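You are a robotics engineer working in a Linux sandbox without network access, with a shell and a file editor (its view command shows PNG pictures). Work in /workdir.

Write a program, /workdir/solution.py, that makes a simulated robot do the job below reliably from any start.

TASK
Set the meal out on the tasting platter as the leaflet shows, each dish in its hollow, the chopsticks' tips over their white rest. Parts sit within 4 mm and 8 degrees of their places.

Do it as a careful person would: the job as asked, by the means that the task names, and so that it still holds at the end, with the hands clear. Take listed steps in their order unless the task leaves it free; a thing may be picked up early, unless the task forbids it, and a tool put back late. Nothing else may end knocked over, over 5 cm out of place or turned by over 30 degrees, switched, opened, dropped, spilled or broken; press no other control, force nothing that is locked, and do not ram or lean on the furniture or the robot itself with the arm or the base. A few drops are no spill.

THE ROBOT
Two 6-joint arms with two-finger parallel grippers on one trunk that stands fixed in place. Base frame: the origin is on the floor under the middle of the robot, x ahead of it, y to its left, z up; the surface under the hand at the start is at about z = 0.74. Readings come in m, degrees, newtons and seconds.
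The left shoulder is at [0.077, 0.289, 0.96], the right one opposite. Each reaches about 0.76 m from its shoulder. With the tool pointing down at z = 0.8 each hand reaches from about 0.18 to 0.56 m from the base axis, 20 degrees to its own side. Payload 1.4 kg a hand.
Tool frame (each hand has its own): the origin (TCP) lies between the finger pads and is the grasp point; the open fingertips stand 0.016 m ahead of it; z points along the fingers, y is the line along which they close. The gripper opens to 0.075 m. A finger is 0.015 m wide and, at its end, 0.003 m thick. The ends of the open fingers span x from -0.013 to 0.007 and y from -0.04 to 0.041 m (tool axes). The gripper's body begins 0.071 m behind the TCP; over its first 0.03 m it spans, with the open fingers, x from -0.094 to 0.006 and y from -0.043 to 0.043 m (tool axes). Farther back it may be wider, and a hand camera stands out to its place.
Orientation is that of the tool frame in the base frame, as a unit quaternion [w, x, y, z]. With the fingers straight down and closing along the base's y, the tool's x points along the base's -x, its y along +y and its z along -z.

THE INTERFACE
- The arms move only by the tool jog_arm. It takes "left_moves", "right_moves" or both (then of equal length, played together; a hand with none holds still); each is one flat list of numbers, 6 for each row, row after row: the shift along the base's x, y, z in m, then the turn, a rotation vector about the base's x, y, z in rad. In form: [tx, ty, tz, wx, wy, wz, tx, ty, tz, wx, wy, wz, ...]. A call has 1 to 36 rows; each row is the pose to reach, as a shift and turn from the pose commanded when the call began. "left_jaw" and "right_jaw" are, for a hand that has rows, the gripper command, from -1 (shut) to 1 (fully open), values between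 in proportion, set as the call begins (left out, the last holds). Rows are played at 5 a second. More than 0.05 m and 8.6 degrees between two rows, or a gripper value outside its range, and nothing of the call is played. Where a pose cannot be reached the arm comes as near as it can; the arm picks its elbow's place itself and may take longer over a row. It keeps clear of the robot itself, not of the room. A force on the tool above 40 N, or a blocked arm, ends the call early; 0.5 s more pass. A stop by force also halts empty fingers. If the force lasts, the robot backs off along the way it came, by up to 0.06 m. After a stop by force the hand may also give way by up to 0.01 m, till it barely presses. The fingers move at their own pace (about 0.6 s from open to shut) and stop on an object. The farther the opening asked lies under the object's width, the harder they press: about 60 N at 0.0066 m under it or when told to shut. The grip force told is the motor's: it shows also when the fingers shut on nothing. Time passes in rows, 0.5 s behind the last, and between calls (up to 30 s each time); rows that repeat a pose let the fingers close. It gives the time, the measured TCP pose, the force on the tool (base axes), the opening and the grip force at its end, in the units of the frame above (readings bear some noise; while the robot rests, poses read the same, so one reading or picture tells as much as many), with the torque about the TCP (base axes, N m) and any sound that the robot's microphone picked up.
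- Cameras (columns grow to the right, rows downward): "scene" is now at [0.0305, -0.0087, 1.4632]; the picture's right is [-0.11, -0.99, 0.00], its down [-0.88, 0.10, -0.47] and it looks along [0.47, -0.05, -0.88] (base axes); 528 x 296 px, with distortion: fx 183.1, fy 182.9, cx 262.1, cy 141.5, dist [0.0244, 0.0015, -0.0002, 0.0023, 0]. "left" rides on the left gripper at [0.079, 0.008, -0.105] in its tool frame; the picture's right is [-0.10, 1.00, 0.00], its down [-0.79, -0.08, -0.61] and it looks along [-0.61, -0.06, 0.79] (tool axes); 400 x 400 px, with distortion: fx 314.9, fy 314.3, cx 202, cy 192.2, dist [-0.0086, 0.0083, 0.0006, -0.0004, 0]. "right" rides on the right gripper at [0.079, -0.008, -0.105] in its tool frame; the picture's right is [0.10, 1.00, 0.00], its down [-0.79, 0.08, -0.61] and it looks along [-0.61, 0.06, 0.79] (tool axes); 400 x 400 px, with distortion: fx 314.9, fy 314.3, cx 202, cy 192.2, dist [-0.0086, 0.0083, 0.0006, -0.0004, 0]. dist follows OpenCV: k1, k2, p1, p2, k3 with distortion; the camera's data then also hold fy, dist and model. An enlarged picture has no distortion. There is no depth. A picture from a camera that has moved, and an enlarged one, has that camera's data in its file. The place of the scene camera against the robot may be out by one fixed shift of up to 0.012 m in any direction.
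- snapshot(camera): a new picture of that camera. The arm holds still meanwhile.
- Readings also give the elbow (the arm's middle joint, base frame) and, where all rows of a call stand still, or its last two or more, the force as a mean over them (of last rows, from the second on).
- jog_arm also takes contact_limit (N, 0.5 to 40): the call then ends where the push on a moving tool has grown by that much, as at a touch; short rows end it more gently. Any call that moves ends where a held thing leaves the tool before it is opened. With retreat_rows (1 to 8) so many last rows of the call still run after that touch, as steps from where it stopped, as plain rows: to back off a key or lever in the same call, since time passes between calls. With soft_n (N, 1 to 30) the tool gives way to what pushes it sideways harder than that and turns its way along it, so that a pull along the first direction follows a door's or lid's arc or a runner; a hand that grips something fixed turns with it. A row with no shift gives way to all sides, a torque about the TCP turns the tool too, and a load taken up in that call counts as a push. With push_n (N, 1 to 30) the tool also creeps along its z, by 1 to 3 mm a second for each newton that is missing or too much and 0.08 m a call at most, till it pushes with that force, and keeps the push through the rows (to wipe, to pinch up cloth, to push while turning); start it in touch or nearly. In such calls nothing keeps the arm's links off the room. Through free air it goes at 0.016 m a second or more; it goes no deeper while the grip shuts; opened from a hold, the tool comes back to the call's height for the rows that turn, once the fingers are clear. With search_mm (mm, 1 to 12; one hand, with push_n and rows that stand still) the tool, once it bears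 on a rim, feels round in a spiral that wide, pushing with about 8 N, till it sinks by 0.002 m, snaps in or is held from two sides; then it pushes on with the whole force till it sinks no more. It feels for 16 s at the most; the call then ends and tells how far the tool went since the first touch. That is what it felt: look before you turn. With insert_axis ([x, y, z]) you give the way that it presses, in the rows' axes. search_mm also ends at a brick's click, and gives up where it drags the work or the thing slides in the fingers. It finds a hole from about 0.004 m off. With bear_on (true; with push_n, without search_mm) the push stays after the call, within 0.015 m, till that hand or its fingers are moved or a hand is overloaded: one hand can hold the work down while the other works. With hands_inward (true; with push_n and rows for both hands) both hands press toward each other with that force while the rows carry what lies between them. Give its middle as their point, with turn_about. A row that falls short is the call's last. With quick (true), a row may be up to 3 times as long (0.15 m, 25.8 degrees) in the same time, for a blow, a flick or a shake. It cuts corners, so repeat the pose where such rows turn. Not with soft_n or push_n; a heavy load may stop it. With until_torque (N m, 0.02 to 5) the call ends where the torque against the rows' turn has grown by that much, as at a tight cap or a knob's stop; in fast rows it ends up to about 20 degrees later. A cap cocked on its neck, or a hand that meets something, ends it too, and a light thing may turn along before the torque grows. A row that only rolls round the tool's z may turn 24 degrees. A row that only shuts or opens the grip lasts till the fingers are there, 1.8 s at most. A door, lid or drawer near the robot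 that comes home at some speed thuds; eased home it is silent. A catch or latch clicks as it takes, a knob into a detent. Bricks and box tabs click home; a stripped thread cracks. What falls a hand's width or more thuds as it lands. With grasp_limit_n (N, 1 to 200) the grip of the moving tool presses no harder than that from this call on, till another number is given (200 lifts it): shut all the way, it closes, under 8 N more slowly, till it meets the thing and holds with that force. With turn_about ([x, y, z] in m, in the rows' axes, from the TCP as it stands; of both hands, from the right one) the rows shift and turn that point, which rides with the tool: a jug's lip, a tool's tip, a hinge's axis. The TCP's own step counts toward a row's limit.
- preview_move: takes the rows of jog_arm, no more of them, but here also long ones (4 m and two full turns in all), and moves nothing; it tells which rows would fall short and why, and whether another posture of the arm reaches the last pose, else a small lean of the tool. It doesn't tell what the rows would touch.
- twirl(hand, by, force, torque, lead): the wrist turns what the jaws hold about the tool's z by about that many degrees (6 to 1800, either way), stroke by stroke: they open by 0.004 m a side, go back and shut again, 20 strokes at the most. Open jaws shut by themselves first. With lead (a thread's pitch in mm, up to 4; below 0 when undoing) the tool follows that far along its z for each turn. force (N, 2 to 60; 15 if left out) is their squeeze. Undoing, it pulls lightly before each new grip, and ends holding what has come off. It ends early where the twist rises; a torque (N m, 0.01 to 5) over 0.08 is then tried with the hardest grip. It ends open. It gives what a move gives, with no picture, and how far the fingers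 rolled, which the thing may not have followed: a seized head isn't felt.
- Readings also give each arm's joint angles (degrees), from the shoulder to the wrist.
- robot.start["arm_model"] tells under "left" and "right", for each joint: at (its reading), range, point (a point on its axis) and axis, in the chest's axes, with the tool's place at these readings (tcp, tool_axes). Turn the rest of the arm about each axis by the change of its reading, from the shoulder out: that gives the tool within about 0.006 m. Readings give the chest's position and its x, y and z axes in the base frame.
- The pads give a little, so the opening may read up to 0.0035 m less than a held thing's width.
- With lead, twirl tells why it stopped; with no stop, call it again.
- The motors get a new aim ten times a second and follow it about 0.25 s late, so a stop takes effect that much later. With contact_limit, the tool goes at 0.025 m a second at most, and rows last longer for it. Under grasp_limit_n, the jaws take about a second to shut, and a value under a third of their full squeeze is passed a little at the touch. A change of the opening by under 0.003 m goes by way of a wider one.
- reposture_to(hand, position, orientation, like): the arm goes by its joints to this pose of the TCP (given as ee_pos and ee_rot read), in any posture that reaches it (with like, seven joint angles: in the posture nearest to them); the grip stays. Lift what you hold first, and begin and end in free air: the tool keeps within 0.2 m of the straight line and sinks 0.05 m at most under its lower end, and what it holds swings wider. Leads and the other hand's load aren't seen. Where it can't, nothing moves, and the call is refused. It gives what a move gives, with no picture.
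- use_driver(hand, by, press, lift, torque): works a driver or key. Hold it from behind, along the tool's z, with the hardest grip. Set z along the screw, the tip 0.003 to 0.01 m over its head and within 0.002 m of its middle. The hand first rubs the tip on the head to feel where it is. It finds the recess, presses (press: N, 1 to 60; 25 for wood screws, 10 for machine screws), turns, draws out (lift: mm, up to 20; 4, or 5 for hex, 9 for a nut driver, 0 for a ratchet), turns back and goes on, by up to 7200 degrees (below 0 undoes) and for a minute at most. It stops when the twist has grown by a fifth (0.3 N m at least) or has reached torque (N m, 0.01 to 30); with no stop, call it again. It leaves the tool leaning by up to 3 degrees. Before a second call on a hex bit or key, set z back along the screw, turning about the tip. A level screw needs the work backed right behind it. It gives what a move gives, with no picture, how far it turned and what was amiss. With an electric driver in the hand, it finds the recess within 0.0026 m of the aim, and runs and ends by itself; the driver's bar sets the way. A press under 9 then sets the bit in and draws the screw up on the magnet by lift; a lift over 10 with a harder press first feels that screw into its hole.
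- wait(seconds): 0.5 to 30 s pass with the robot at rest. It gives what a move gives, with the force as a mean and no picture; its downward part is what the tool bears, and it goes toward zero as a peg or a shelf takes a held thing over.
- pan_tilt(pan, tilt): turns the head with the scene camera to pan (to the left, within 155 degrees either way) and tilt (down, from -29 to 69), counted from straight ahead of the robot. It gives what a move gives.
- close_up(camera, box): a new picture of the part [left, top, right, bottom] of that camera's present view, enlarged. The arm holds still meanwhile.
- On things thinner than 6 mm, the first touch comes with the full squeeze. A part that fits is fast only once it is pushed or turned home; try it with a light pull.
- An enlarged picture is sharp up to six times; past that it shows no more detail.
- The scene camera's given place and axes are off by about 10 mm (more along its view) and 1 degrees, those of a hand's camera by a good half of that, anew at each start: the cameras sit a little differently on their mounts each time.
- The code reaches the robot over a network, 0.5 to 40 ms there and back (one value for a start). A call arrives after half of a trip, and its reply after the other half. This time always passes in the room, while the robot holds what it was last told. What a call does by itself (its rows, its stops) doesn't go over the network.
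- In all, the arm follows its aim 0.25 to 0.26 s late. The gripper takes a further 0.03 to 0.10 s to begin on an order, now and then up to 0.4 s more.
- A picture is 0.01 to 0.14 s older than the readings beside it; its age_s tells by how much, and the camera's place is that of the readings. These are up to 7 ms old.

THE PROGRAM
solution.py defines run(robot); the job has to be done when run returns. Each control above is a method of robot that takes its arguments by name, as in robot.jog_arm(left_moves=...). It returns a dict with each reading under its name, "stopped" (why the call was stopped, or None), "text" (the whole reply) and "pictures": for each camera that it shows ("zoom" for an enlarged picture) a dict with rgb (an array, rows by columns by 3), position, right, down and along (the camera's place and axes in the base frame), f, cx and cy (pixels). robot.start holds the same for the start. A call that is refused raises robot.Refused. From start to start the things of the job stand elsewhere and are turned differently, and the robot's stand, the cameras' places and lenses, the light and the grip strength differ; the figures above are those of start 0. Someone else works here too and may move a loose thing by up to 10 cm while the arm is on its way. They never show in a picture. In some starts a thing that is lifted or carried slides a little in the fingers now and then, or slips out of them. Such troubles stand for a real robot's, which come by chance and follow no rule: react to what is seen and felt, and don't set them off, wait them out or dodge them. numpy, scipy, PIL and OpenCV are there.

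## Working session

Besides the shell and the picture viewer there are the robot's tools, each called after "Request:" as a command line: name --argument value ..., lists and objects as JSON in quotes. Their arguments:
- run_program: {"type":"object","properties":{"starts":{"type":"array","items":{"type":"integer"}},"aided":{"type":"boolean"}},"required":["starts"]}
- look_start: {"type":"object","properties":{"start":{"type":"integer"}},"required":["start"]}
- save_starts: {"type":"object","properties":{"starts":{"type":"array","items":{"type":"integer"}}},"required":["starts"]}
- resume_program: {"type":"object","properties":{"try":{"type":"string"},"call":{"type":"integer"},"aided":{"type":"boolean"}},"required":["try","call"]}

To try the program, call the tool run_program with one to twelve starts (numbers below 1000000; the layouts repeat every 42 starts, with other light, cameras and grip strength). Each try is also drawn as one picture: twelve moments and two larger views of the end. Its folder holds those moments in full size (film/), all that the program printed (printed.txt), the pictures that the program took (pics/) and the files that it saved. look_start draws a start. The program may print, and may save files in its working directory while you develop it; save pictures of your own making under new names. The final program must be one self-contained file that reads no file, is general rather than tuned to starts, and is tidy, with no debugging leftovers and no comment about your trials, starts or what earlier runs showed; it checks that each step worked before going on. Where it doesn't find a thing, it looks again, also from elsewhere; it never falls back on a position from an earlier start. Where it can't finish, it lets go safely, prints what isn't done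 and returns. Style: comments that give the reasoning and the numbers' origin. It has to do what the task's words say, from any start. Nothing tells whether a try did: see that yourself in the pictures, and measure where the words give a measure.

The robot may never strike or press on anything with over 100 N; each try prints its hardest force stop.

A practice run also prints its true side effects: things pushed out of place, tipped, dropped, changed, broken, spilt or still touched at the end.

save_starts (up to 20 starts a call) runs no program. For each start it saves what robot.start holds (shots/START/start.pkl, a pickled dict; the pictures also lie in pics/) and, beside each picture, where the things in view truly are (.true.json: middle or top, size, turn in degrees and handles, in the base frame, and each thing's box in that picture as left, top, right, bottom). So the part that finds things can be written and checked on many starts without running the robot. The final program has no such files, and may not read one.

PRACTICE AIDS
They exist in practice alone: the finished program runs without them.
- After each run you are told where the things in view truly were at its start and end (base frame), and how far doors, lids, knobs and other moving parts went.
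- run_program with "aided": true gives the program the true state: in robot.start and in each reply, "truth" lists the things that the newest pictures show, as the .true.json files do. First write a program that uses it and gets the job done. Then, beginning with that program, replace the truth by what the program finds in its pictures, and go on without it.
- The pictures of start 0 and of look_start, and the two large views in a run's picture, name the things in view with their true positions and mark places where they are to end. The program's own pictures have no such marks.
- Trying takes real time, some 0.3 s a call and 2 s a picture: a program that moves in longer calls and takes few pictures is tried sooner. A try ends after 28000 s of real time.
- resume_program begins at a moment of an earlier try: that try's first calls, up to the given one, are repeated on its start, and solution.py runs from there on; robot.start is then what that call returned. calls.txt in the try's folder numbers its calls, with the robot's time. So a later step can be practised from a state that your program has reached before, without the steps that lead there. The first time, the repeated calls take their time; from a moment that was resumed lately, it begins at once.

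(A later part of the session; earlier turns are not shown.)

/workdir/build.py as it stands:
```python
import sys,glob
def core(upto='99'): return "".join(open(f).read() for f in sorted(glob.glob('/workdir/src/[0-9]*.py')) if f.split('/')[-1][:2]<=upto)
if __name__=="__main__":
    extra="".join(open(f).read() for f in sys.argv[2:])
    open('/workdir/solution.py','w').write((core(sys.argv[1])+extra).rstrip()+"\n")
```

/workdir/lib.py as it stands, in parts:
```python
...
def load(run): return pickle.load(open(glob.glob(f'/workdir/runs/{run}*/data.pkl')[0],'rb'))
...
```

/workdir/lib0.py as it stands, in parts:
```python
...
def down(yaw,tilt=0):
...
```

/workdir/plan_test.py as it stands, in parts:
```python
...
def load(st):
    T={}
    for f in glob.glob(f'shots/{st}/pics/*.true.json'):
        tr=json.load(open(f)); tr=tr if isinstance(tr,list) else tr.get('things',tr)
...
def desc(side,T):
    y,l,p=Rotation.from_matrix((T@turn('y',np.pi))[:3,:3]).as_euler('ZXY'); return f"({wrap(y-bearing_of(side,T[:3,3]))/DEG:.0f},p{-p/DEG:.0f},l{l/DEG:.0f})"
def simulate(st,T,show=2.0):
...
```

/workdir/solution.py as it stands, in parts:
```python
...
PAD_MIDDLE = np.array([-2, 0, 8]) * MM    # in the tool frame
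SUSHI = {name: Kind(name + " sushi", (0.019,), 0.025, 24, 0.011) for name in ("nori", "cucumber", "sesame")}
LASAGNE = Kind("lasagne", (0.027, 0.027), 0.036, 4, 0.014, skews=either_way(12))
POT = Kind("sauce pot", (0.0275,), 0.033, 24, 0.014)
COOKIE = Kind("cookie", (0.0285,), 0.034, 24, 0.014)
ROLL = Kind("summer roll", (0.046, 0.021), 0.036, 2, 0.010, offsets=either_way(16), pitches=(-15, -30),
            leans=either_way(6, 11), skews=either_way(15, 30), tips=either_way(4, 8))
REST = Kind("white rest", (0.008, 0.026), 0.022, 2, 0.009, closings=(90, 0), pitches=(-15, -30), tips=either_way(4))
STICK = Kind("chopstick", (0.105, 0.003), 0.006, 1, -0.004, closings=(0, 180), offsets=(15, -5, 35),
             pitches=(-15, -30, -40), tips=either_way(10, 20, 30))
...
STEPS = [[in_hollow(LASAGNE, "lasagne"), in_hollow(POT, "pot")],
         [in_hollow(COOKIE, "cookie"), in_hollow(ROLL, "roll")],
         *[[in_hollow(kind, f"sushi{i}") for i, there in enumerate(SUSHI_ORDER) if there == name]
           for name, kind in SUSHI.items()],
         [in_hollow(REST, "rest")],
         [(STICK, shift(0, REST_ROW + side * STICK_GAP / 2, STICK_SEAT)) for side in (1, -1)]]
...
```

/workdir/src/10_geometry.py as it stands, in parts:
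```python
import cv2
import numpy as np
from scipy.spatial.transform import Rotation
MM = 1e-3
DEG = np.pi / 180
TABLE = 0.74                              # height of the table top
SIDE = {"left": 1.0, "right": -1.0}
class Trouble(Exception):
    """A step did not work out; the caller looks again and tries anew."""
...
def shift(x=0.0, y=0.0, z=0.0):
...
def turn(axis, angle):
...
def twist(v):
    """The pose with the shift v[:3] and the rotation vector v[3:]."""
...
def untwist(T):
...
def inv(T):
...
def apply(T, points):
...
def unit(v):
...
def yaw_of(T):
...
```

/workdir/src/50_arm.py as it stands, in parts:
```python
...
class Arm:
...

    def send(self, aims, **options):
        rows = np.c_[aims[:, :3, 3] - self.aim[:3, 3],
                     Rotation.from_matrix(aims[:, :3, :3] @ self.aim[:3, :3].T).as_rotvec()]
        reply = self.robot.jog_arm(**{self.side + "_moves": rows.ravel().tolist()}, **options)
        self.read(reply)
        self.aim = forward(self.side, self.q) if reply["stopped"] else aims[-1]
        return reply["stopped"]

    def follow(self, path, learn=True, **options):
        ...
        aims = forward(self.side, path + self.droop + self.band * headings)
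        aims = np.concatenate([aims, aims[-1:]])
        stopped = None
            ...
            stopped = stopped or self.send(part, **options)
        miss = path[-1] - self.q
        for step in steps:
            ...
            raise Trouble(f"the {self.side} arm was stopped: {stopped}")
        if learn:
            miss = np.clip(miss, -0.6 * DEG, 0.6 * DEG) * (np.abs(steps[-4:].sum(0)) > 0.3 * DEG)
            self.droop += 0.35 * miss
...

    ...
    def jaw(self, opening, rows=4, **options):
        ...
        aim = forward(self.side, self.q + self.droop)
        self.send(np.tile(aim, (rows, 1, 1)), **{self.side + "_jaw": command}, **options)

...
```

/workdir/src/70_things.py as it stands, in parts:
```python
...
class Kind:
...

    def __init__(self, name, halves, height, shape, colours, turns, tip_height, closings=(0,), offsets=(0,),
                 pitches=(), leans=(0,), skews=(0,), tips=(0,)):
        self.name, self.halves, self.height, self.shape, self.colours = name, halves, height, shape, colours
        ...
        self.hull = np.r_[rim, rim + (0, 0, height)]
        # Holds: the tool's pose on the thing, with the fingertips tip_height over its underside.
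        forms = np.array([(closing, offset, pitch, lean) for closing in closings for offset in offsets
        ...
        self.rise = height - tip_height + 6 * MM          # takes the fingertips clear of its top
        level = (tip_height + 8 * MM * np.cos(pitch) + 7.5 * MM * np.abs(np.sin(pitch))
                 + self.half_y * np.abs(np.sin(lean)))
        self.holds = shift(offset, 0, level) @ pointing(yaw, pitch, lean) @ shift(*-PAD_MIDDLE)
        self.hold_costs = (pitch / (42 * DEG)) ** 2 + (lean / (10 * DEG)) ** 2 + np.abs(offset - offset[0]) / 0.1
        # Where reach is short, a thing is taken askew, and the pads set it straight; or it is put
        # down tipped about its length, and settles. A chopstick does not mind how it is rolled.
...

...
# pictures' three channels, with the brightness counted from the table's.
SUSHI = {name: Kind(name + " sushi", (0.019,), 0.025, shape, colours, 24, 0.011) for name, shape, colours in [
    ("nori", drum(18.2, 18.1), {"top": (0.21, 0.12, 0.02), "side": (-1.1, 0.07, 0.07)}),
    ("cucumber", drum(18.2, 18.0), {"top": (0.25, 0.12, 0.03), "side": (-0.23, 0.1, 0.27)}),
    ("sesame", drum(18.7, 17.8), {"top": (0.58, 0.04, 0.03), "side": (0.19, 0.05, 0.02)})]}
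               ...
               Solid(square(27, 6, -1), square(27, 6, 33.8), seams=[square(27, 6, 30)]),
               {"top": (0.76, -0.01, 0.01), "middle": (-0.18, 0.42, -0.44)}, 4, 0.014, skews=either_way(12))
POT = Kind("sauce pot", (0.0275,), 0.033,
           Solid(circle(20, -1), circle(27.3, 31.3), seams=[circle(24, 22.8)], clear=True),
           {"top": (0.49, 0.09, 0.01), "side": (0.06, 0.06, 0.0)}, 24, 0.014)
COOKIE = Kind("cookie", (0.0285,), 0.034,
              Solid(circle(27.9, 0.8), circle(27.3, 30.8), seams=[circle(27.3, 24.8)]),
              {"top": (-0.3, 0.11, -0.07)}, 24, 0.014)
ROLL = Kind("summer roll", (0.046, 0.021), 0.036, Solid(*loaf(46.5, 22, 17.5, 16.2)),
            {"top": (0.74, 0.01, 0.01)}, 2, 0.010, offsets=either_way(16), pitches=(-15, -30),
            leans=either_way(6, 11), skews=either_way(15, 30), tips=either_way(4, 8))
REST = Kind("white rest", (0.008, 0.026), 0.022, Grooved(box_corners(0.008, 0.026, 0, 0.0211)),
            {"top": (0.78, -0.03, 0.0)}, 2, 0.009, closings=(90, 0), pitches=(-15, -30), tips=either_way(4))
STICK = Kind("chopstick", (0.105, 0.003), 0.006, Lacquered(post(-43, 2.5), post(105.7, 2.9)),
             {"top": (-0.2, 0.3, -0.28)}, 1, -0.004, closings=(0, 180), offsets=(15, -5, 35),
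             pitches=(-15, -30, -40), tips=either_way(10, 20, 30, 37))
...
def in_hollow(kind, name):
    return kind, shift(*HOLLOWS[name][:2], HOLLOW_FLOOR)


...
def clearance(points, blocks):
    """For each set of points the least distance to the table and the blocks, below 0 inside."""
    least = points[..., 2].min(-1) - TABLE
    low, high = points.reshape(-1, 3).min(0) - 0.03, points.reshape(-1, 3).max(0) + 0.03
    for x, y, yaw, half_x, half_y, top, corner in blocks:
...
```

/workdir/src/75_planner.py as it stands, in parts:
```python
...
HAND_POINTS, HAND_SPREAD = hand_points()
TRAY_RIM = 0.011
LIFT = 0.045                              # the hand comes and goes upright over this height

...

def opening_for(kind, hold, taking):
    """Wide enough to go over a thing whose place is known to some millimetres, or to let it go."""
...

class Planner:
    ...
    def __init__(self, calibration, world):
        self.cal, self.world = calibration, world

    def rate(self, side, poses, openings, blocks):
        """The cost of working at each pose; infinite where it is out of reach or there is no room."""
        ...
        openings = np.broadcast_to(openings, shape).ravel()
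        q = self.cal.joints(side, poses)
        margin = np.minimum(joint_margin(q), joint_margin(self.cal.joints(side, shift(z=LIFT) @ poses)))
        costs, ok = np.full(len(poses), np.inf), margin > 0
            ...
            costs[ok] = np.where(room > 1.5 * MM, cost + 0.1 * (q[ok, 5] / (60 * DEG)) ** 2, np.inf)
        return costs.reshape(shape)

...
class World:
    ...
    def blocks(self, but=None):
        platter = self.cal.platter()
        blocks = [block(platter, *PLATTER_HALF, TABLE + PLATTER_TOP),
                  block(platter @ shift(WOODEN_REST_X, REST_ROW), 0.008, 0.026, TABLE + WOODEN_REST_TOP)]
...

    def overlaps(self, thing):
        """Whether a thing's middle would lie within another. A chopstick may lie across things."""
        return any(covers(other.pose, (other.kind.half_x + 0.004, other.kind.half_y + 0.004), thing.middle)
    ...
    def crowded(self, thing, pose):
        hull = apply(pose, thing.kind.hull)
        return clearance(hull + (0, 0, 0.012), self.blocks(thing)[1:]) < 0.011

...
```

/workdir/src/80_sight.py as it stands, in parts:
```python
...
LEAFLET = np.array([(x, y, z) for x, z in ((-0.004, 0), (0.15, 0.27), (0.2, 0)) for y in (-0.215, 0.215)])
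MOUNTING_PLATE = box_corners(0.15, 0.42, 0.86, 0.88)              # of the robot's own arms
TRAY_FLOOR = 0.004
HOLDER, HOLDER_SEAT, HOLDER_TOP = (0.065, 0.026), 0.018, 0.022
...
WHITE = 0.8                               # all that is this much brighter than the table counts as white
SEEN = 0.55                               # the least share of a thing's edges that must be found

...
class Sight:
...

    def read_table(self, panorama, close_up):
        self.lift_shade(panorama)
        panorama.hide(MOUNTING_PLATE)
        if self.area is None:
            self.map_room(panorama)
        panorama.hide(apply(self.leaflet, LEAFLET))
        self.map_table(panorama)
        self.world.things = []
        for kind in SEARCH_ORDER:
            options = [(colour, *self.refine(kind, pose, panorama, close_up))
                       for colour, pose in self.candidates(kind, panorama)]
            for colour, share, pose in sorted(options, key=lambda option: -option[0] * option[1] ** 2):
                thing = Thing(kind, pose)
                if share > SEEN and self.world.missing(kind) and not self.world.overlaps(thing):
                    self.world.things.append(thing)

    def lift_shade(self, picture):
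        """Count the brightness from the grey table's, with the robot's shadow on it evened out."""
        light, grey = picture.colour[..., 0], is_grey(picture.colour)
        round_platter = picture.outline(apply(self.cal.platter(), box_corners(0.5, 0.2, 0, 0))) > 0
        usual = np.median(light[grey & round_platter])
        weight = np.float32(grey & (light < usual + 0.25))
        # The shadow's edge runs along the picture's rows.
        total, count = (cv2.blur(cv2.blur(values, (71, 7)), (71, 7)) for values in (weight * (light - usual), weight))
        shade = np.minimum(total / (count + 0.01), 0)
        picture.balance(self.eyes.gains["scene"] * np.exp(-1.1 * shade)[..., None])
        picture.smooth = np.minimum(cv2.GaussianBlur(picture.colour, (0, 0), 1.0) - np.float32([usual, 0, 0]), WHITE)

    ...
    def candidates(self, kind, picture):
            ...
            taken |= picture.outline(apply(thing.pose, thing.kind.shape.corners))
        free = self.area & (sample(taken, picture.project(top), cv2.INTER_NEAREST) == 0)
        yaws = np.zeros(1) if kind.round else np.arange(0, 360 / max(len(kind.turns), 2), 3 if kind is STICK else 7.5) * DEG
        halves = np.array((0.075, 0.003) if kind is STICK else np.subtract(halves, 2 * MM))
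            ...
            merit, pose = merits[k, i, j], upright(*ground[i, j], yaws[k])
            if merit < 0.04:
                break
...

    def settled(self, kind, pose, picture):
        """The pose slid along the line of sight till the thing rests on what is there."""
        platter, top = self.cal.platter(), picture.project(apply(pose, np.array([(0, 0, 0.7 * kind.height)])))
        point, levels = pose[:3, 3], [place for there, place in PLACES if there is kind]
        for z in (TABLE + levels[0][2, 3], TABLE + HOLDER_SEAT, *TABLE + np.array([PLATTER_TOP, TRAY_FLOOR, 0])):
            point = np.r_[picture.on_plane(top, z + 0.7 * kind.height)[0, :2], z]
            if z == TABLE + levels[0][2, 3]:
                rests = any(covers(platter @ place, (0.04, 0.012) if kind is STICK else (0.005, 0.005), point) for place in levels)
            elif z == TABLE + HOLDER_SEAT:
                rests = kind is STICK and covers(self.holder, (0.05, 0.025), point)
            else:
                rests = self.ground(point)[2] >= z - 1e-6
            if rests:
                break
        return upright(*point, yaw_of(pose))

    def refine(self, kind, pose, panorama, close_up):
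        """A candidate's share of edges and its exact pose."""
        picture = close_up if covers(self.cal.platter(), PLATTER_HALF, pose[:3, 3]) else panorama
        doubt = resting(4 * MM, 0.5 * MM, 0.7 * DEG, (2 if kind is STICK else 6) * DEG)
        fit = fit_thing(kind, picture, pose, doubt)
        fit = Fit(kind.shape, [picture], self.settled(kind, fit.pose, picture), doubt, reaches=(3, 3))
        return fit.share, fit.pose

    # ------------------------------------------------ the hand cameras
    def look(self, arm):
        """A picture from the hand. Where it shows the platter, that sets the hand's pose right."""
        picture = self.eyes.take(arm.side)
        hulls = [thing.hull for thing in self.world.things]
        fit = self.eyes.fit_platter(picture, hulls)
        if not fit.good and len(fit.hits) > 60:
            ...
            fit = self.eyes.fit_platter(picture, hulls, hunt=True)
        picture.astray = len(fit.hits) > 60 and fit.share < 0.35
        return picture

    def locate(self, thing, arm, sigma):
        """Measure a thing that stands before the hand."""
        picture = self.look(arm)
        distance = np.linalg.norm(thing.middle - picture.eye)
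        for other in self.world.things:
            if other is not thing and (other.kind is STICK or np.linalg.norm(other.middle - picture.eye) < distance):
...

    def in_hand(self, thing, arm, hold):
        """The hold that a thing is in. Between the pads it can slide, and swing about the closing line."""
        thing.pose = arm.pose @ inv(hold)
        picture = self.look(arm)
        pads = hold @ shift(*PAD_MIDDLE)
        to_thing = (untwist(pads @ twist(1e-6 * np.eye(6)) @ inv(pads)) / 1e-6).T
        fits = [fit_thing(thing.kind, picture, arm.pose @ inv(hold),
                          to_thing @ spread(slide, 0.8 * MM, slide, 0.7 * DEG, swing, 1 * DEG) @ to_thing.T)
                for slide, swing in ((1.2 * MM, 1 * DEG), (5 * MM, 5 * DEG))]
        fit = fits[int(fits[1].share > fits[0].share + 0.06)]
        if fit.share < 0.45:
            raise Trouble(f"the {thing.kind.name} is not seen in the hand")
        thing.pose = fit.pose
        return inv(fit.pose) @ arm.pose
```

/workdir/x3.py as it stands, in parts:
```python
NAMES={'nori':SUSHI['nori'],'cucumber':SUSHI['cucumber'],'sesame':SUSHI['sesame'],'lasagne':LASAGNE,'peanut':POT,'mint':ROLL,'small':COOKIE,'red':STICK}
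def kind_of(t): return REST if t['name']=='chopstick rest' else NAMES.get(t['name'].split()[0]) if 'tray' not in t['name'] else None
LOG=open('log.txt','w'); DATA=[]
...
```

```bash
cd /workdir && cp -r src src_bak1 && python3 - <<'EOF'
def edit(path,*pairs):
    s=open(path).read()
    for old,new in pairs:
        if isinstance(old,tuple): old=s[s.index(old[0]):(s.index(old[1]) if old[1] else len(s))]
        assert old in s,(path,old)
        s=s.replace(old,new)
    open(path,'w').write(s)
open('ed.py','w').write('''def edit(path,*pairs):
    import glob
    path=glob.glob('/workdir/src/%s*'%path)[0] if path[:2].isdigit() else path
    s=open(path).read()
    for old,new in pairs:
        if isinstance(old,tuple):
            i=s.index(old[0]); old=s[i:(s.index(old[1],i) if old[1] else len(s))]
        assert s.count(old)==1,(path,old,s.count(old))
        s=s.replace(old,new)
    open(path,'w').write(s)
''')
from ed import edit
# ---- arm
edit('50',
("""        reply = self.robot.jog_arm(**{self.side + "_moves": rows.ravel().tolist()}, **options)
""","""        try:
            reply = self.robot.jog_arm(**{self.side + "_moves": rows.ravel().tolist()}, **options)
        except self.robot.Refused as refusal:
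            raise Trouble(f"a move was refused: {refusal}")
"""),
(("    def send(self","        rows = np.c_"),'''    def play(self, aims, **options):
        """Send these rows. If the arm fell short of the last aim, the aim is first led back."""
        gap = untwist(inv(self.aim) @ aims[0])
        n = int(max(np.linalg.norm(gap[:3]) / 0.045, np.linalg.norm(gap[3:]) / (8 * DEG))) + 1
        aims = np.concatenate([self.aim @ twist(np.outer(np.arange(n) / n, gap)), aims])[1:]
        stopped = None
        for part in np.array_split(aims, int(np.ceil(len(aims) / 36))):
            stopped = stopped or self.send(part, **options)
        return stopped

    def send(self, aims, **options):
'''),
(("        aims = np.concatenate([aims, aims[-1:]])","        miss = path[-1]"),"        stopped = self.play(np.concatenate([aims, aims[-1:]]), **options)\n"),
("self.send(np.tile(aim, (rows, 1, 1))","self.play(np.tile(aim, (rows, 1, 1))"),
("        if learn:\n","        if learn and np.abs(miss).max() < 2 * DEG:\n"),
)
# ---- things
edit('70',
("colours, turns, tip_height, closings=(0,), offsets=(0,),\n                 pitches=(),","colours, turns, tip_heights, closings=(0,), offsets=(0,),\n                 pitches=(),"),
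(("        # Holds: the tool's pose","        level = ("),'''        # Holds: the tool's pose on the thing, with the fingertips so many mm over its underside.
        forms = np.array(list(product(closings, offsets, (0, 10, 20, 28, 35, 40, 44, 48, 51, *pitches), leans, tip_heights)))
        yaw, offset, pitch, lean, tip_height = (forms * (DEG, MM, DEG, DEG, MM)).T
        self.rise = height - tip_height[0] + 6 * MM       # takes the fingertips clear of its top
'''),
("        self.hold_costs = (pitch / (42 * DEG)) ** 2 + (lean / (10 * DEG)) ** 2 + np.abs(offset - offset[0]) / 0.1\n",
"        self.hold_costs = ((pitch / (42 * DEG)) ** 2 + (lean / (10 * DEG)) ** 2\n                           + np.abs(offset - offset[0]) / 0.1 + (tip_height - tip_height[0]) / (2 * MM))\n"),
("colours, 24, 0.011)","colours, 24, (11,))"),("4, 0.014, skews","4, (14,), skews"),("0.06, 0.0)}, 24, 0.014)","0.06, 0.0)}, 24, (14,))"),
("-0.07)}, 24, 0.014)","-0.07)}, 24, (14,))"),("2, 0.010, offsets","2, (10,), offsets"),("2, 0.009, closings","2, (9,), closings"),("1, -0.004, closings","1, (-4, 1.8), closings"),
("""    return kind, shift(*HOLLOWS[name][:2], HOLLOW_FLOOR)""","""    return kind, shift(*HOLLOWS[name][:2], HOLLOW_FLOOR)"""),
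('''"""For each set of points the least distance to the table and the blocks, below 0 inside."""
    least = points[..., 2].min(-1) - TABLE
''','''"""For each set of points the least distance to the blocks: below 0 inside, 0.03 m at most."""
    least = np.full(points.shape[:-2], 0.03)
'''),
)
edit('10',("import cv2\n","from itertools import product\n\nimport cv2\n"))
# ---- planner
edit('75',
("TRAY_RIM = 0.011\n",""),
("def opening_for(",'''# The robot keeps its gripper, fingertips and hand camera out of a zone round the plate that carries
# the arms, and away from the shoulders. The measures are from preview_move.
PLATE = block(shift(), 0.15, 0.42, 0.88)
OWN_BODY = [block(shift(), 0.172, 0.47, 0.90)] + [block(shift(*shoulder(side)), 0.075, 0.075, 1.055, 0.075) for side in SIDE]
GUARDED = np.array([*product((-0.087, -0.043, 0.001), (-0.056, 0, 0.056), (-0.048, -0.07)),
                    (0, -0.02, FINGERTIP), (0, 0.02, FINGERTIP), (0.083, -0.015, -0.136), (0.083, 0.015, -0.136)])


def body_room(side, q):
    return clearance(apply(forward(side, q), GUARDED), OWN_BODY)


def stand_off(grasp):
    """From here the hand camera shows the whole thing ahead of the fingertips."""
    return raised(grasp @ shift(z=-0.05), 0.02)


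def wanting(room, ample):
    return np.clip(1 - room / ample, 0, 1) ** 2


def opening_for('''),
("        self.cal, self.world = calibration, world\n","        self.cal, self.world = calibration, world\n        self.failures = []                # arms and tool poses with which a try went wrong\n"),
(("        q = self.cal.joints(side, poses)\n","        return costs.reshape(shape)"),'''        q = self.cal.joints(side, np.array([poses, raised(poses, LIFT)]))
        margin = joint_margin(q).min(0)
        costs, ok = np.full(len(poses), np.inf), margin > 0
        if ok.any():
            poses, q = poses[ok], q[:, ok]
            room, own = clearance(hand_at(poses, openings[ok]), blocks), body_room(side, q).min(0)
            eye = stand_off(poses) @ camera_mount(side)
            view = clearance(np.linspace(eye[:, :3, 3], poses[:, :3, 3], 12, axis=1), [PLATE])
            cost = (3 * wanting(room, 9 * MM) + 1.5 * wanting(margin[ok], 14 * DEG) + 3 * wanting(own, 0.02)
                    + 2 * wanting(view, 0.025) + 0.1 * (q[0, :, 5] / (60 * DEG)) ** 2)
            for pose in (pose for there, pose in self.failures if there == side):
                apart = poses - pose
                cost += 3 * (np.linalg.norm(apart[:, :3, 3], axis=1) < 0.03) * wanting(
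                    np.linalg.norm(apart[:, :3, :3], axis=(1, 2)) / np.sqrt(2), 60 * DEG)
            costs[ok] = np.where((room > 1.5 * MM) & (own > 0), cost, np.inf)
'''),
("        blocks = [block(platter, *PLATTER_HALF, TABLE + PLATTER_TOP),","        blocks = [block(platter, 2, 2, TABLE), block(platter, *PLATTER_HALF, TABLE + PLATTER_TOP),"),
("self.blocks(thing)[1:]) < 0.011","self.blocks(thing)) < 0.011"),
)
edit('80',
("MOUNTING_PLATE = box_corners(0.15, 0.42, 0.86, 0.88)              # of the robot's own arms\n","PLATE_CORNERS = box_corners(*PLATE[3:5], 0.86, PLATE[5])\n"),
("SEEN = 0.55  ","LIKE = 0.14                               # the least merit of its colours\nSEEN = 0.55  "),
("if merit < 0.04:","if merit < LIKE:"),
(("    def read_table(","    def lift_shade("),'''    def read_table(self, panorama, close_up):
        panorama.hide(PLATE_CORNERS)
        self.lift_shade(panorama)
        if self.area is None:
            self.map_room(panorama)
        self.map_table(panorama)
        before, self.world.things = self.world.things, []
        self.find_things(panorama, close_up)
        # What only a hand's camera can see still stands in the way; it is measured anew before it is taken.
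        for thing in before:
            if not self.on_platter(thing.pose):
                self.world.add(thing)

    def find_things(self, picture, close_up):
        """Add to the world what it lacks and this picture shows."""
        picture.hide(apply(self.leaflet, LEAFLET))
        for kind in filter(self.world.missing, SEARCH_ORDER):
            options = [(colour, *self.refine(kind, pose, close_up if self.on_platter(pose) else picture))
                       for colour, pose in self.candidates(kind, picture)]
            for colour, share, pose in sorted(options, key=lambda option: -option[0] * option[1] ** 2):
                if share > SEEN:
                    self.world.add(Thing(kind, pose))

    def on_platter(self, pose):
        return covers(self.cal.platter(), PLATTER_HALF, pose[:3, 3])

'''),
("        light, grey = picture.colour[..., 0], is_grey(picture.colour)\n        round_platter = picture.outline(apply(self.cal.platter(), box_corners(0.5, 0.2, 0, 0))) > 0\n        usual = np.median(light[grey & round_platter])\n",
"        light, grey = picture.colour[..., 0], is_grey(picture.colour) & (picture.hidden == 0)\n        table = picture.outline(PLAN[covers(self.cal.platter(), (0.5, 0.2), PLAN)][::7]) > 0\n        usual = np.median(light[grey & table] if (grey & table).sum() > 500 else light)\n"),
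('picture.balance(self.eyes.gains["scene"] *','picture.balance(self.eyes.gains[picture.name] *'),
("        free = self.area & (sample(taken, picture.project(top), cv2.INTER_NEAREST) == 0)\n","        pixels = picture.project(top)\n        free = self.area & picture.inside(pixels) & (sample(taken, pixels, cv2.INTER_NEAREST) == 0)\n"),
(("    def settled(","        doubt = resting(4"),'''    def settled(self, kind, pose, picture):
        """The pose slid along the line of sight till the thing rests on what is there."""
        pixel = picture.project(apply(pose, np.array([(0, 0, 0.7 * kind.height)])))

        def at(z):
            return upright(*picture.on_plane(pixel, z + 0.7 * kind.height)[0, :2], z, yaw_of(pose))

        # Where it would lie in a hollow, on the rests or on the holder, with the half sides of each.
        seats = [(self.cal.platter() @ place, (0.04, 0.016) if kind is STICK else (0.005, 0.005))
                 for there, place in PLACES if there is kind] + [(raised(self.holder, HOLDER_SEAT), (0.05, 0.025))] * (kind is STICK)
        for seat, halves in seats:
            if covers(seat, halves, at(seat[2, 3])[:3, 3]):
                return at(seat[2, 3])
        return next(at(z) for z in TABLE + np.array([PLATTER_TOP, TRAY_FLOOR, 0]) if self.ground(at(z)[:3, 3])[2] > z - MM)

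    def refine(self, kind, pose, picture):
        """A candidate's share of edges and its exact pose."""
'''),
("        return fit.share, fit.pose\n","        return fit.share * min(len(fit.hits) / 20, 1), fit.pose\n"),
("""        picture = self.eyes.take(arm.side)
        hulls""","""        picture = self.eyes.take(arm.side)
        picture.hide(PLATE_CORNERS)
        hulls"""),
("        picture.astray = len(fit.hits) > 60 and fit.share < 0.35\n        return picture\n",
'''        picture.astray = len(fit.hits) > 60 and fit.share < 0.35
        return picture

    def look_round(self, arm):
        picture = self.look(arm)
        self.lift_shade(picture)
        self.find_things(picture, picture)
'''),
(("    def in_hand(",None),'''    def in_hand(self, thing, arm, hold):
        """The hold that a thing is in. Between the pads it can slide, and swing about the closing line.
        A slide along the camera's view hardly shows, so it takes a clearly better fit to believe one."""
        thing.pose = arm.pose @ inv(hold)
        picture = self.look(arm)
        thing.pose = arm.pose @ inv(hold)
        pads = hold @ shift(*PAD_MIDDLE) @ turn("y", -37 * DEG)
        to_thing = (untwist(pads @ twist(1e-6 * np.eye(6)) @ inv(pads)) / 1e-6).T
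        firm, slid = (fit_thing(thing.kind, picture, thing.pose,
                                to_thing @ spread(across, 0.8 * MM, along, 0.7 * DEG, swing, 1 * DEG) @ to_thing.T)
                      for across, along, swing in ((1.2 * MM, 0.7 * MM, 1 * DEG), (5 * MM, 5 * MM, 5 * DEG)))
        fit = slid if slid.share > firm.share + 0.1 else firm
        if fit.share > 0.45:
            thing.pose = fit.pose
        return inv(thing.pose) @ arm.pose

'''))
edit('75',
("    def overlaps(self, thing):\n","    def add(self, thing):\n        if self.missing(thing.kind) and not self.overlaps(thing):\n            self.things.append(thing)\n\n    def overlaps(self, thing):\n"))
EOF
cat > src/90_job.py <<'EOF'

# ---------------------------------------------------------------- the job

GRIP_FORCE = 12.0                         # ample for 100 g, and gentle on food
# Views of the platter that turn every joint: yaw from the bearing, pitch, lean, distance.
CALIBRATION_VIEWS = [(0, 0, 0, 0.33), (-45, 0, 0, 0.28), (45, 0, 0, 0.28), (0, 25, 0, 0.30),
                     (0, 0, 20, 0.26), (0, 0, -20, 0.26), (-75, 0, 0, 0.24), (75, 0, 0, 0.24), (0, 35, 0, 0.2)]
# Views of the table on an arm's own side: x, y, and yaw from the bearing. The first look along the robot's front.
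SEARCH_VIEWS = [(0.25, 0.05, -70), (0.27, 0.3, -100), (0.4, 0.45, 0), (0.45, 0.2, 0), (0.65, 0.35, 0), (0.6, 0.05, 0)]
# The task allows 4 mm and 8 degrees. A part that has just been put down is set right unless it is
# well within that; one that has been passed is touched again only if it has come to the limit.
WELL_IN, JUST_IN = (2.8 * MM, 5 * DEG), (3.8 * MM, 7.5 * DEG)
TRIES = 7                                 # for each part


def parked(side):
    """Out of the scene camera's way and the other arm's; on the left, short of the wall."""
    bearing = {"left": 42, "right": -65}[side] * DEG
    return shift(*shoulder(side)) @ turn("z", bearing) @ shift(0.21, 0, 0.045) @ pointing(0, 8 * DEG)


def nearest_turn(kind, pose):
    return kind.turns[np.abs(wrap(yaw_of(kind.turns) - yaw_of(pose))).argmin()]


def squared(kind, hold):
    """The hold after the pads have centred the thing and turned a flat side toward them."""
    if not kind.round:
        hold = turn("z", -wrap(np.arctan2(hold[1, 1], hold[0, 1]), np.pi / 2)) @ hold
    if kind is STICK:
        middle = shift(*kind.middle[:3])
        hold = middle @ turn("x", -wrap(np.arctan2(hold[2, 1], hold[1, 1]), np.pi / 2)) @ inv(middle) @ hold
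    closing = unit(hold[:3, 1] * (1, 1, 0))
    return shift(*-closing * (closing @ (hold @ (*PAD_MIDDLE, 1))[:3])) @ hold


class Part:
    """One of the leaflet's parts: its kind, its place on the platter, and how work on it stands."""

    def __init__(self, kind, place):
        self.kind, self.place = kind, place
        self.tries, self.placings, self.passed = 0, 0, False


class Job:
    def __init__(self, robot):
        self.cal = Calibration()
        self.arms = {side: Arm(robot, side, self.cal) for side in SIDE}
        self.eyes = Eyes(robot, self.cal, self.arms)
        self.world = World(self.cal)
        self.planner = Planner(self.cal, self.world)
        self.sight = Sight(self.eyes, self.world)
        self.steps = [[Part(*part) for part in step] for step in STEPS]
        self.hold = None                  # the tool's pose on the thing, while one is held
        self.searches = 0

    # ------------------------------------------------ getting about

    def travel(self, arm, pose, thing=None):
        """Up as far as the things on the way call for, round the shoulder, and down to the pose."""
        points = HAND_POINTS + HAND_SPREAD * arm.opening
        if thing:
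            points = np.r_[points, apply(inv(self.hold), thing.kind.hull)]
        blocks, here = self.world.blocks(thing), arm.pose
        enough = (4 if np.linalg.norm(arm.miss(pose)[:2]) < 0.03 else 12) * MM
        best = (-np.inf,)
        for z in np.arange(min(here[2, 3], pose[2, 3]), 1.01, 0.01):
            start, end = (raised(T, max(z - T[2, 3], 0)) for T in (here, pose))
            for inward in (0, 0.04, -0.04, 0.08, -0.08):
                q = arm.joints(arc(arm.side, start, end, inward))
                own = body_room(arm.side, q)
                # The way need not keep farther from the robot's body than its ends do.
                room = min(clearance(apply(self.cal.tool(arm.side, q, arm.slack), points), blocks).min(),
                           enough + min(own.min() - min(own[0], own[-1], 0.01), 0) / 3)
                if room > best[0] + 0.5 * MM:
                    best = room, start, end, inward
            if best[0] > enough - MM:
                break
        room, start, end, inward = best
        if room < 0:
            raise Trouble(f"the {arm.side} hand has no free way")
        if start[2, 3] > here[2, 3] + 2 * MM:
            arm.line(start)
        arm.swing(end, 0.13 if thing else 0.2, inward)
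        if end[2, 3] > pose[2, 3] + 2 * MM:
            arm.line(pose, 0.06)

    def park(self, *sides):
        for side in sides:
            arm = self.arms[side]
            if np.linalg.norm(arm.miss(parked(side))) > 0.05:
                self.travel(arm, parked(side))

    def use(self, side):
        self.park(*(other for other in SIDE if other != side))
        return self.arms[side]

    def view(self, side, point, yaw, pitch=0, lean=0, distance=0.3):
        """Aim a hand's camera at a point as asked, or else in the most like way that there is room for."""
        bearing = bearing_of(side, point)
        for nearer, steeper, share in [(0, 0, 1), (0.04, 0, 1), (0.04, 10, 1), (0.07, 10, 1), (0.07, 20, 1),
                                       (0.07, 20, 0.7), (0.1, 25, 0.7), (0.1, 30, 0.4)]:
            axes = pointing(bearing + share * yaw * DEG, (pitch + steeper) * DEG, lean * DEG)
            pose = viewing(side, point - nearer * turn("z", bearing)[:3, 0], distance, axes)
            pose[2, 3] = max(pose[2, 3], TABLE + 0.11)
            q = self.cal.joints(side, pose)
            if (joint_margin(q) > 0 and body_room(side, q) > 0.005
                    and clearance(hand_at(pose, FULL_OPENING), self.world.blocks()) > 0.025):
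                self.travel(self.use(side), pose)
                return True
        return False

    # ------------------------------------------------ finding out how things stand

    def calibrate(self, side):
        seen = 0
        for view in CALIBRATION_VIEWS * 2:
            if seen < len(CALIBRATION_VIEWS) - 2 and self.view(
                    side, self.cal.platter()[:3, 3] + (0, 0.03 * SIDE[side], PLATTER_TOP), *view):
                picture = self.eyes.take(side)
                if seen < 2:
                    self.eyes.balance_on_wood(picture)
                self.eyes.fit_fingertips(picture)
                seen += self.eyes.fit_platter(picture, [thing.hull for thing in self.world.things], hunt=seen < 5).good
        if seen < 3:
            raise Trouble(f"the {side} hand's camera does not make out the platter")
        self.arms[side].calibrated = True

    def survey(self):
        """Find everything with the scene camera, and with the hands' cameras what that one misses."""
        self.park(*SIDE)
        self.sight.survey()
        for side, arm in self.arms.items():
            if not arm.calibrated:
                self.calibrate(side)
        if not self.world.complete() and self.searches < 3:
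            for (x, y, yaw), side in product(SEARCH_VIEWS, SIDE):
                if not self.world.complete() and self.view(side, np.array([x, y * SIDE[side], TABLE]), yaw * SIDE[side]):
                    self.sight.look_round(self.arms[side])
            self.searches += not self.world.complete()

    def offset(self, thing, place):
        """How far a thing is from a place on the platter: the shift of its middle, and the turn."""
        kind = thing.kind
        error = inv(self.cal.platter() @ place) @ thing.pose
        error = error @ inv(nearest_turn(kind, error))
        turned = untwist(error)[3:] * (kind is not STICK, 1, not kind.round)
        return np.array([np.linalg.norm(error @ kind.middle - kind.middle), np.linalg.norm(turned)])

    def sitting(self, part, limits):
        return [thing for thing in self.world.things
                if thing.kind is part.kind and (self.offset(thing, part.place) < limits).all()]

    def next_move(self):
        """The easiest move of the first step that is not done: a thing and its part."""
        for step in self.steps:
            for part in step:
                part.passed = bool(self.sitting(part, JUST_IN if part.passed or part.placings > 2 else WELL_IN))
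            # A thing that lies at a place belongs to that place, and has to be set right before all else.
            near = {part: self.sitting(part, (0.012 if part.kind is STICK else 0.022, np.inf)) for part in step}
            free = [thing for thing in self.world.things if not any(thing in things for things in near.values())]
            waiting = [part for part in step if not part.passed and part.tries < TRIES]
            moves = ([(thing, part) for part in waiting for thing in near[part]]
                     or [(thing, part) for part in waiting for thing in free if thing.kind is part.kind])
            if moves:
                return min(moves, key=lambda move: self.planner.direct(
                    move[0], move[0].pose, self.cal.platter() @ move[1].place)[0])
        return None

    # ------------------------------------------------ taking a thing

    def take(self, arm, thing, hold):
        kind = thing.kind
        opening = opening_for(kind, hold, True)
        # The scene camera measures against the platter, so it is best for what lies on it.
        sigma = 1 * MM if self.sight.on_platter(thing.pose) and kind is not STICK else 5 * MM
        arm.jaw(opening, rows=2)
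        self.travel(arm, stand_off(thing.pose @ hold))
        self.sight.locate(thing, arm, sigma)
        self.travel(arm, raised(thing.pose @ hold, kind.rise))
        self.sight.locate(thing, arm, min(sigma, 2 * MM))
        grasp = thing.pose @ hold
        if np.linalg.norm(arm.miss(grasp)[:2]) > 3 * MM:
            arm.line(raised(grasp, kind.rise), 0.04)
        if np.linalg.norm(arm.miss(grasp)[:2]) > 5 * MM:
            raise Trouble(f"the hand does not get over the {kind.name}")
        arm.line(raised(grasp, 5 * MM), 0.04)
        for _ in range(3):
            arm.line(grasp, 0.02)
            if abs(arm.miss(grasp)[2]) < 2.2 * MM:
                break
        if np.linalg.norm(arm.miss(grasp)) > 6 * MM:
            raise Trouble(f"the fingers do not get down beside the {kind.name}")
        arm.jaw(0, rows=7, grasp_limit_n=GRIP_FORCE)
        hold = squared(kind, inv(thing.pose) @ arm.pose)
        if abs(arm.opening - (kind.width(hold) if kind is REST else 2 * min(kind.halves))) > (3.5 if kind is STICK else 6) * MM:
            arm.jaw(opening)
            raise Trouble(f"the fingers did not close on the {kind.name}")
        self.hold, self.gripped = hold, arm.opening
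        arm.line(raised(arm.pose, 0.02), 0.04)
        self.check_hold(arm, thing)

    def holding(self, arm):
        return self.hold is not None and arm.opening > self.gripped * 0.6

    def check_hold(self, arm, thing):
        if not self.holding(arm):
            raise Trouble(f"the {thing.kind.name} has slipped out")
        self.hold = self.sight.in_hand(thing, arm, self.hold)

    # ------------------------------------------------ putting it down

    def put(self, arm, thing, place):
        """Set the held thing down. The place is given on the platter, whose pose each picture corrects."""
        def target(near):
            cost, pose = self.planner.puts(arm.side, thing, self.hold[None], self.cal.platter() @ place, near=near)
            if not np.isfinite(cost[0]):
                raise Trouble(f"the {thing.kind.name} cannot be put down as it is held")
            return pose[0] @ self.hold

        def miss():
            return (arm.pose @ inv(self.hold) - goal @ inv(self.hold))[:3, 3]

        goal = target(None)
        self.travel(arm, raised(goal, 0.015), thing)
        for last in (False, False, False, True):
            self.check_hold(arm, thing)
            goal = target(arm.pose)
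            arm.line(raised(goal, 0.007), 0.02)
            if np.linalg.norm(miss()[:2]) < (6 if last else 1.8) * MM:
                # The soft arm is aimed a little under the floor, so that the thing surely stands.
                arm.line(raised(goal, -0.0015), 0.015, learn=False)
                if miss()[2] > 1.0 * MM:
                    arm.line(raised(goal, -0.003), 0.015, learn=False)
                if last or np.linalg.norm(miss()[:2]) < 2.2 * MM and miss()[2] < 2.0 * MM:
                    return self.let_go(arm, thing)
            arm.line(raised(goal, 0.015), 0.04)
        raise Trouble(f"the hand does not get the {thing.kind.name} to its place")

    def let_go(self, arm, thing):
        thing.pose, self.hold = arm.pose @ inv(self.hold), None
        arm.jaw(min(arm.opening + 0.011, FULL_OPENING))
        arm.line(raised(arm.pose, thing.kind.rise + 0.012), 0.04)

    def back_off(self, arm, thing, origin):
        """After a trouble: what is still held goes back to where it came from, and the hand rises."""
        self.planner.failures.append((arm.side, arm.pose))
        if self.holding(arm):
            try:
                arm.line(raised(arm.pose, 0.015), 0.04)
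                return self.put(arm, thing, inv(self.cal.platter()) @ origin)
            except Trouble:
                self.lay_down(arm, thing)
        self.hold = None
        arm.line(raised(arm.pose, LIFT), 0.04)

    def lay_down(self, arm, thing):
        """The last resort: straight down till the thing touches something."""
        if self.holding(arm):
            bottom = apply(arm.pose @ inv(self.hold), thing.kind.hull)[:, 2].min()
            try:
                arm.line(raised(arm.pose, TABLE - bottom), 0.02, learn=False, contact_limit=10)
            except Trouble:
                pass
            arm.jaw(min(arm.opening + 0.011, FULL_OPENING))

    def move(self, thing, part):
        """Bring a thing to its place, or to where it can be taken better."""
        part.tries += 1
        goal, origin = self.cal.platter() @ part.place, thing.pose
        cost, side, hold = self.planner.choose(thing, goal)
        if not np.isfinite(cost):
            raise Trouble(f"the {thing.kind.name} is out of reach")
        arm = self.use(side)
        try:
            self.take(arm, thing, hold)
            direct = self.planner.puts(side, thing, self.hold[None], goal)[0][0]
            detour, spot = np.inf, None
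            if direct > RELAY_COST + 0.5:
                detour, spot = self.planner.relay(side, thing, self.hold, goal, self.world.spots(thing, goal))
            relayed = detour + RELAY_COST < direct
            self.put(arm, thing, inv(self.cal.platter()) @ spot if relayed else part.place)
            part.placings += not relayed
        except Trouble:
            self.back_off(arm, thing, origin)
            raise
        finally:
            self.handled = thing

    def run(self):
        troubles = 0
        for side, arm in self.arms.items():
            arm.swing(parked(side))
        self.eyes.aim_head()
        while troubles < 20:
            try:
                self.survey()
                move = self.next_move()
                if move is None:
                    break
                self.move(*move)
            except Trouble as trouble:
                print("Looking again:", trouble)
                troubles += 1
        self.park(*SIDE)
        undone = [part.kind.name for step in self.steps for part in step if not self.sitting(part, (4 * MM, 8 * DEG))]
        print("Not done: " + ", ".join(undone) if undone else "The meal is set out.")


def run(robot):
    Job(robot).run()
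EOF
python3 - <<'EOF'
from ed import edit
edit('50',("        self.slack = np.zeros(6) ","        self.calibrated = False\n        self.slack = np.zeros(6) "))
edit('75',("    def add(self, thing):","    def complete(self):\n        return len(self.things) == len(PLACES)\n\n    def add(self, thing):"))
edit('90',("        finally:\n            self.handled = thing\n","        finally:\n            thing.touched = True\n"),("        self.searches = 0\n","        self.gripped = 0.0                # the opening when it was taken\n        self.searches = 0\n"))
edit('70',("        self.kind, self.pose = kind, pose\n","        self.kind, self.pose, self.touched = kind, pose, False\n"))
edit('80',("            if not self.on_platter(thing.pose):\n","            if not thing.touched and not self.on_platter(thing.pose):\n"))
EOF
```

```text
(no output)
```

```bash
cd /workdir && python3 - <<'EOF'
from ed import edit
edit('90',("""        self.park(*SIDE)
        self.sight.survey()
        for side, arm in self.arms.items():
            if not arm.calibrated:
                self.calibrate(side)
""","""        for side, arm in self.arms.items():
            if not arm.calibrated:
                self.park(*SIDE)
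                self.sight.survey()
                self.calibrate(side)
        self.park(*SIDE)
        self.sight.survey()
"""))
EOF
cat > fake.py <<'EOF'
import build,json,glob,time,sys,pickle
exec(build.core('99'))
np.set_printoptions(precision=3,suppress=True,linewidth=220)
NAMES={'nori':SUSHI['nori'],'cucumber':SUSHI['cucumber'],'sesame':SUSHI['sesame'],'lasagne':LASAGNE,'peanut':POT,'mint':ROLL,'small':COOKIE,'red':STICK}
def truth(st):
    T={}
    for f in glob.glob(f'shots/{st}/pics/*.true.json'):
        tr=json.load(open(f)); tr=tr if isinstance(tr,list) else tr.get('things',tr)
        for t in tr: T[t['name'],tuple(t['centre'])]=t
    return list(T.values())
def desc(side,T):
    y,l,p=Rotation.from_matrix((T@turn('y',np.pi))[:3,:3]).as_euler('ZXY'); return f"({wrap(y-bearing_of(side,T[:3,3]))/DEG:.0f},p{-p/DEG:.0f},l{l/DEG:.0f})"
class R:
    class Refused(Exception): pass
    def __init__(s,st): s.start=pickle.load(open(f'shots/{st}/start.pkl','rb'))
def simulate(st,jitter=0,mod=None):
    job=Job(R(st)); T=truth(st); w=job.world; cal=job.cal; out=[]; rng=np.random.default_rng(st+jitter)
    pl=[t for t in T if 'platter' in t['name']][0]; cal.put_platter(upright(*pl['centre'][:2],0,pl['yaw']*DEG),1e-3)
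    for t in T:
        k=REST if t['name']=='chopstick rest' else NAMES.get(t['name'].split()[0]) if 'tray' not in t['name'] else None
        if k: w.things.append(Thing(k,upright(*t['centre'][:2],t['centre'][2]-k.height/2,t['yaw']*DEG)))
    s=[t for t in w.things if t.kind is STICK]; H=s[0].pose.copy(); H[:3,3]=(s[0].pose[:3,3]+s[-1].pose[:3,3])/2; H=H@shift(0.015)
    L=shift(pl['centre'][0]+.175,pl['centre'][1])
    w.fixtures=[block(H@shift(x),0.011,0.028,TABLE+0.022) for x in(-.055,.055)]+[block(H,.065,.026,TABLE+.004),block(L@shift(.1),.1,.21,TABLE+.08),block(L@shift(.115),.085,.21,TABLE+.3),block(shift(.5,pl['centre'][1]+.8),1,.1,2)]
    P=PLAN[::8,::8].reshape(-1,3); d=P-cal.platter()[:3,3]
    w.free_spots=P[(np.abs(d[:,1])<0.45)&(d[:,0]>-0.25)&(d[:,0]<-0.17)&(P[:,0]>0.22)]
    if len(w.things)<13: out.append(f'only {len(w.things)}')
    if mod: mod(job,rng)
    job.eyes.aim_head=lambda:None; job.calibrate=lambda s:None; job.sight.survey=lambda:None; job.searches=9
    job.sight.locate=lambda *a:None; job.sight.in_hand=lambda t,a,h:h
    for side,arm in job.arms.items():
        def follow(path,arm=arm,**k):
            r=body_room(arm.side,path).min()
            if r<-0.008: out.append(f'[body {r*1e3:.0f}]')
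            arm.q=path[-1]
        def jaw(o,arm=arm,**k):
            if o==0:
                t=job.cur; h=squared(t.kind,inv(t.pose)@arm.pose); o=t.kind.width(h) if t.kind is REST else 2*min(t.kind.halves)
            arm.opening=o
        arm.follow=follow; arm.jaw=jaw
    take,put,choose=job.take,job.put,job.planner.choose
    def choose2(t,g):
        r=choose(t,g); job.cost=r[0]; job.cur=t; job.from_=t.pose; return r
    def put2(arm,t,place):
        a=desc(arm.side,arm.pose); put(arm,t,place); t.pose=cal.platter()@place; relay=not any(place is p for _,p in PLACES)
        if job.cost>4 or relay: out.append(f'{t.kind.name[:6]}@{job.from_[:2,3].round(2)} {job.cost:.1f}{arm.side[0]}{a}{desc(arm.side,arm.pose)}'+'RELAY'*relay)
    job.put=put2; job.planner.choose=choose2
    global print
    import builtins; last=[]
    def print(*a):
        m=' '.join(map(str,a)).replace('Looking again:','!')
        if m not in last and 'set out' not in m: out.append(m+str(getattr(job,'from_',np.eye(4))[:2,3].round(2))); last.append(m)
    t0=time.time(); job.run(); print=builtins.print
    print(st,'%.0fs'%(time.time()-t0),'; '.join(out),flush=True)
if __name__=='__main__':
    for st in eval(sys.argv[1]): simulate(st)
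EOF
export OMP_NUM_THREADS=1; python3 fake.py 'range(10)' > my/l.txt 2>&1 & python3 fake.py 'range(10,20)' > my/h.txt 2>&1; wait; cat my/l.txt my/h.txt
```

```text
0 25s only 12; Not done: sesame sushi[ 0.32 -0.02]
1 28s 
2 46s lasagn@[ 0.48 -0.36] 3.8r(9,p-0,l-0)(-3,p-0,l-0)RELAY; summer@[ 0.51 -0.25] 5.3r(-29,p28,l-11)(67,p28,l-15)
3 24s lasagn@[ 0.36 -0.45] 3.6r(36,p0,l0)(-108,p-0,l0)RELAY
4 23s ! the nori sushi is out of reach[0.72 0.1 ]; Not done: nori sushi[ 0.33 -0.15]
5 21s only 11; lasagn@[ 0.27 -0.4 ] 3.3r(-5,p0,l-0)(21,p-0,l-0)RELAY; Not done: nori sushi, nori sushi[0.3  0.07]
6 22s only 12; cookie@[ 0.65 -0.29] 5.4r(60,p48,l-0)(-3,p48,l0); Not done: nori sushi[0.23 0.04]
7 19s only 12; cucumb@[0.74 0.23] 4.1l(-6,p51,l0)(-5,p51,l-0)RELAY; Not done: sauce pot[ 0.32 -0.07]
8 21s chopst@[0.2  0.12] 4.9l(-25,p10,l-30)(-35,p10,l-0)
9 23s only 12; summer@[ 0.68 -0.33] 13.6r(-28,p28,l11)(59,p28,l7); cucumb@[0.66 0.26] 3.3l(-1,p28,l0)(-9,p28,l-0)RELAY; Not done: cookie[ 0.32 -0.04]
10 26s 
11 25s only 11; lasagn@[ 0.44 -0.41] 2.8r(22,p0,l0)(74,p-0,l0)RELAY; nori s@[0.68 0.32] 4.1l(-53,p48,l0)(-1,p48,l-0); Not done: sauce pot, nori sushi[0.3  0.03]
12 33s only 12; lasagn@[ 0.44 -0.24] 3.0r(-11,p10,l0)(7,p10,l-0)RELAY; summer@[ 0.58 -0.16] 4.2r(-106,p-15,l-0)(-68,p-15,l-0)RELAY; Not done: cucumber sushi[0.33 0.07]
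13 47s lasagn@[ 0.44 -0.39] 3.9r(31,p0,l0)(5,p-0,l0)RELAY; summer@[ 0.51 -0.46] 4.6r(-58,p-15,l11)(-114,p-15,l15)
14 26s lasagn@[ 0.37 -0.4 ] 3.3r(22,p10,l-0)(1,p10,l0)RELAY
15 23s nori s@[0.53 0.25] 2.6l(7,p10,l-0)(-6,p10,l-0)RELAY
16 20s only 12; chopst@[0.2  0.04] 4.5r(28,p10,l30)(44,p10,l0); Not done: sauce pot[0.2  0.04]
17 25s summer@[ 0.72 -0.32] 6.8r(44,p44,l-6)(70,p44,l-6)
18 24s only 11; lasagn@[ 0.44 -0.45] 2.9r(-37,p0,l-0)(5,p-0,l-0)RELAY; Not done: cookie, sesame sushi[0.21 0.11]
19 24s only 12; Not done: cucumber sushi[0.24 0.12]
```

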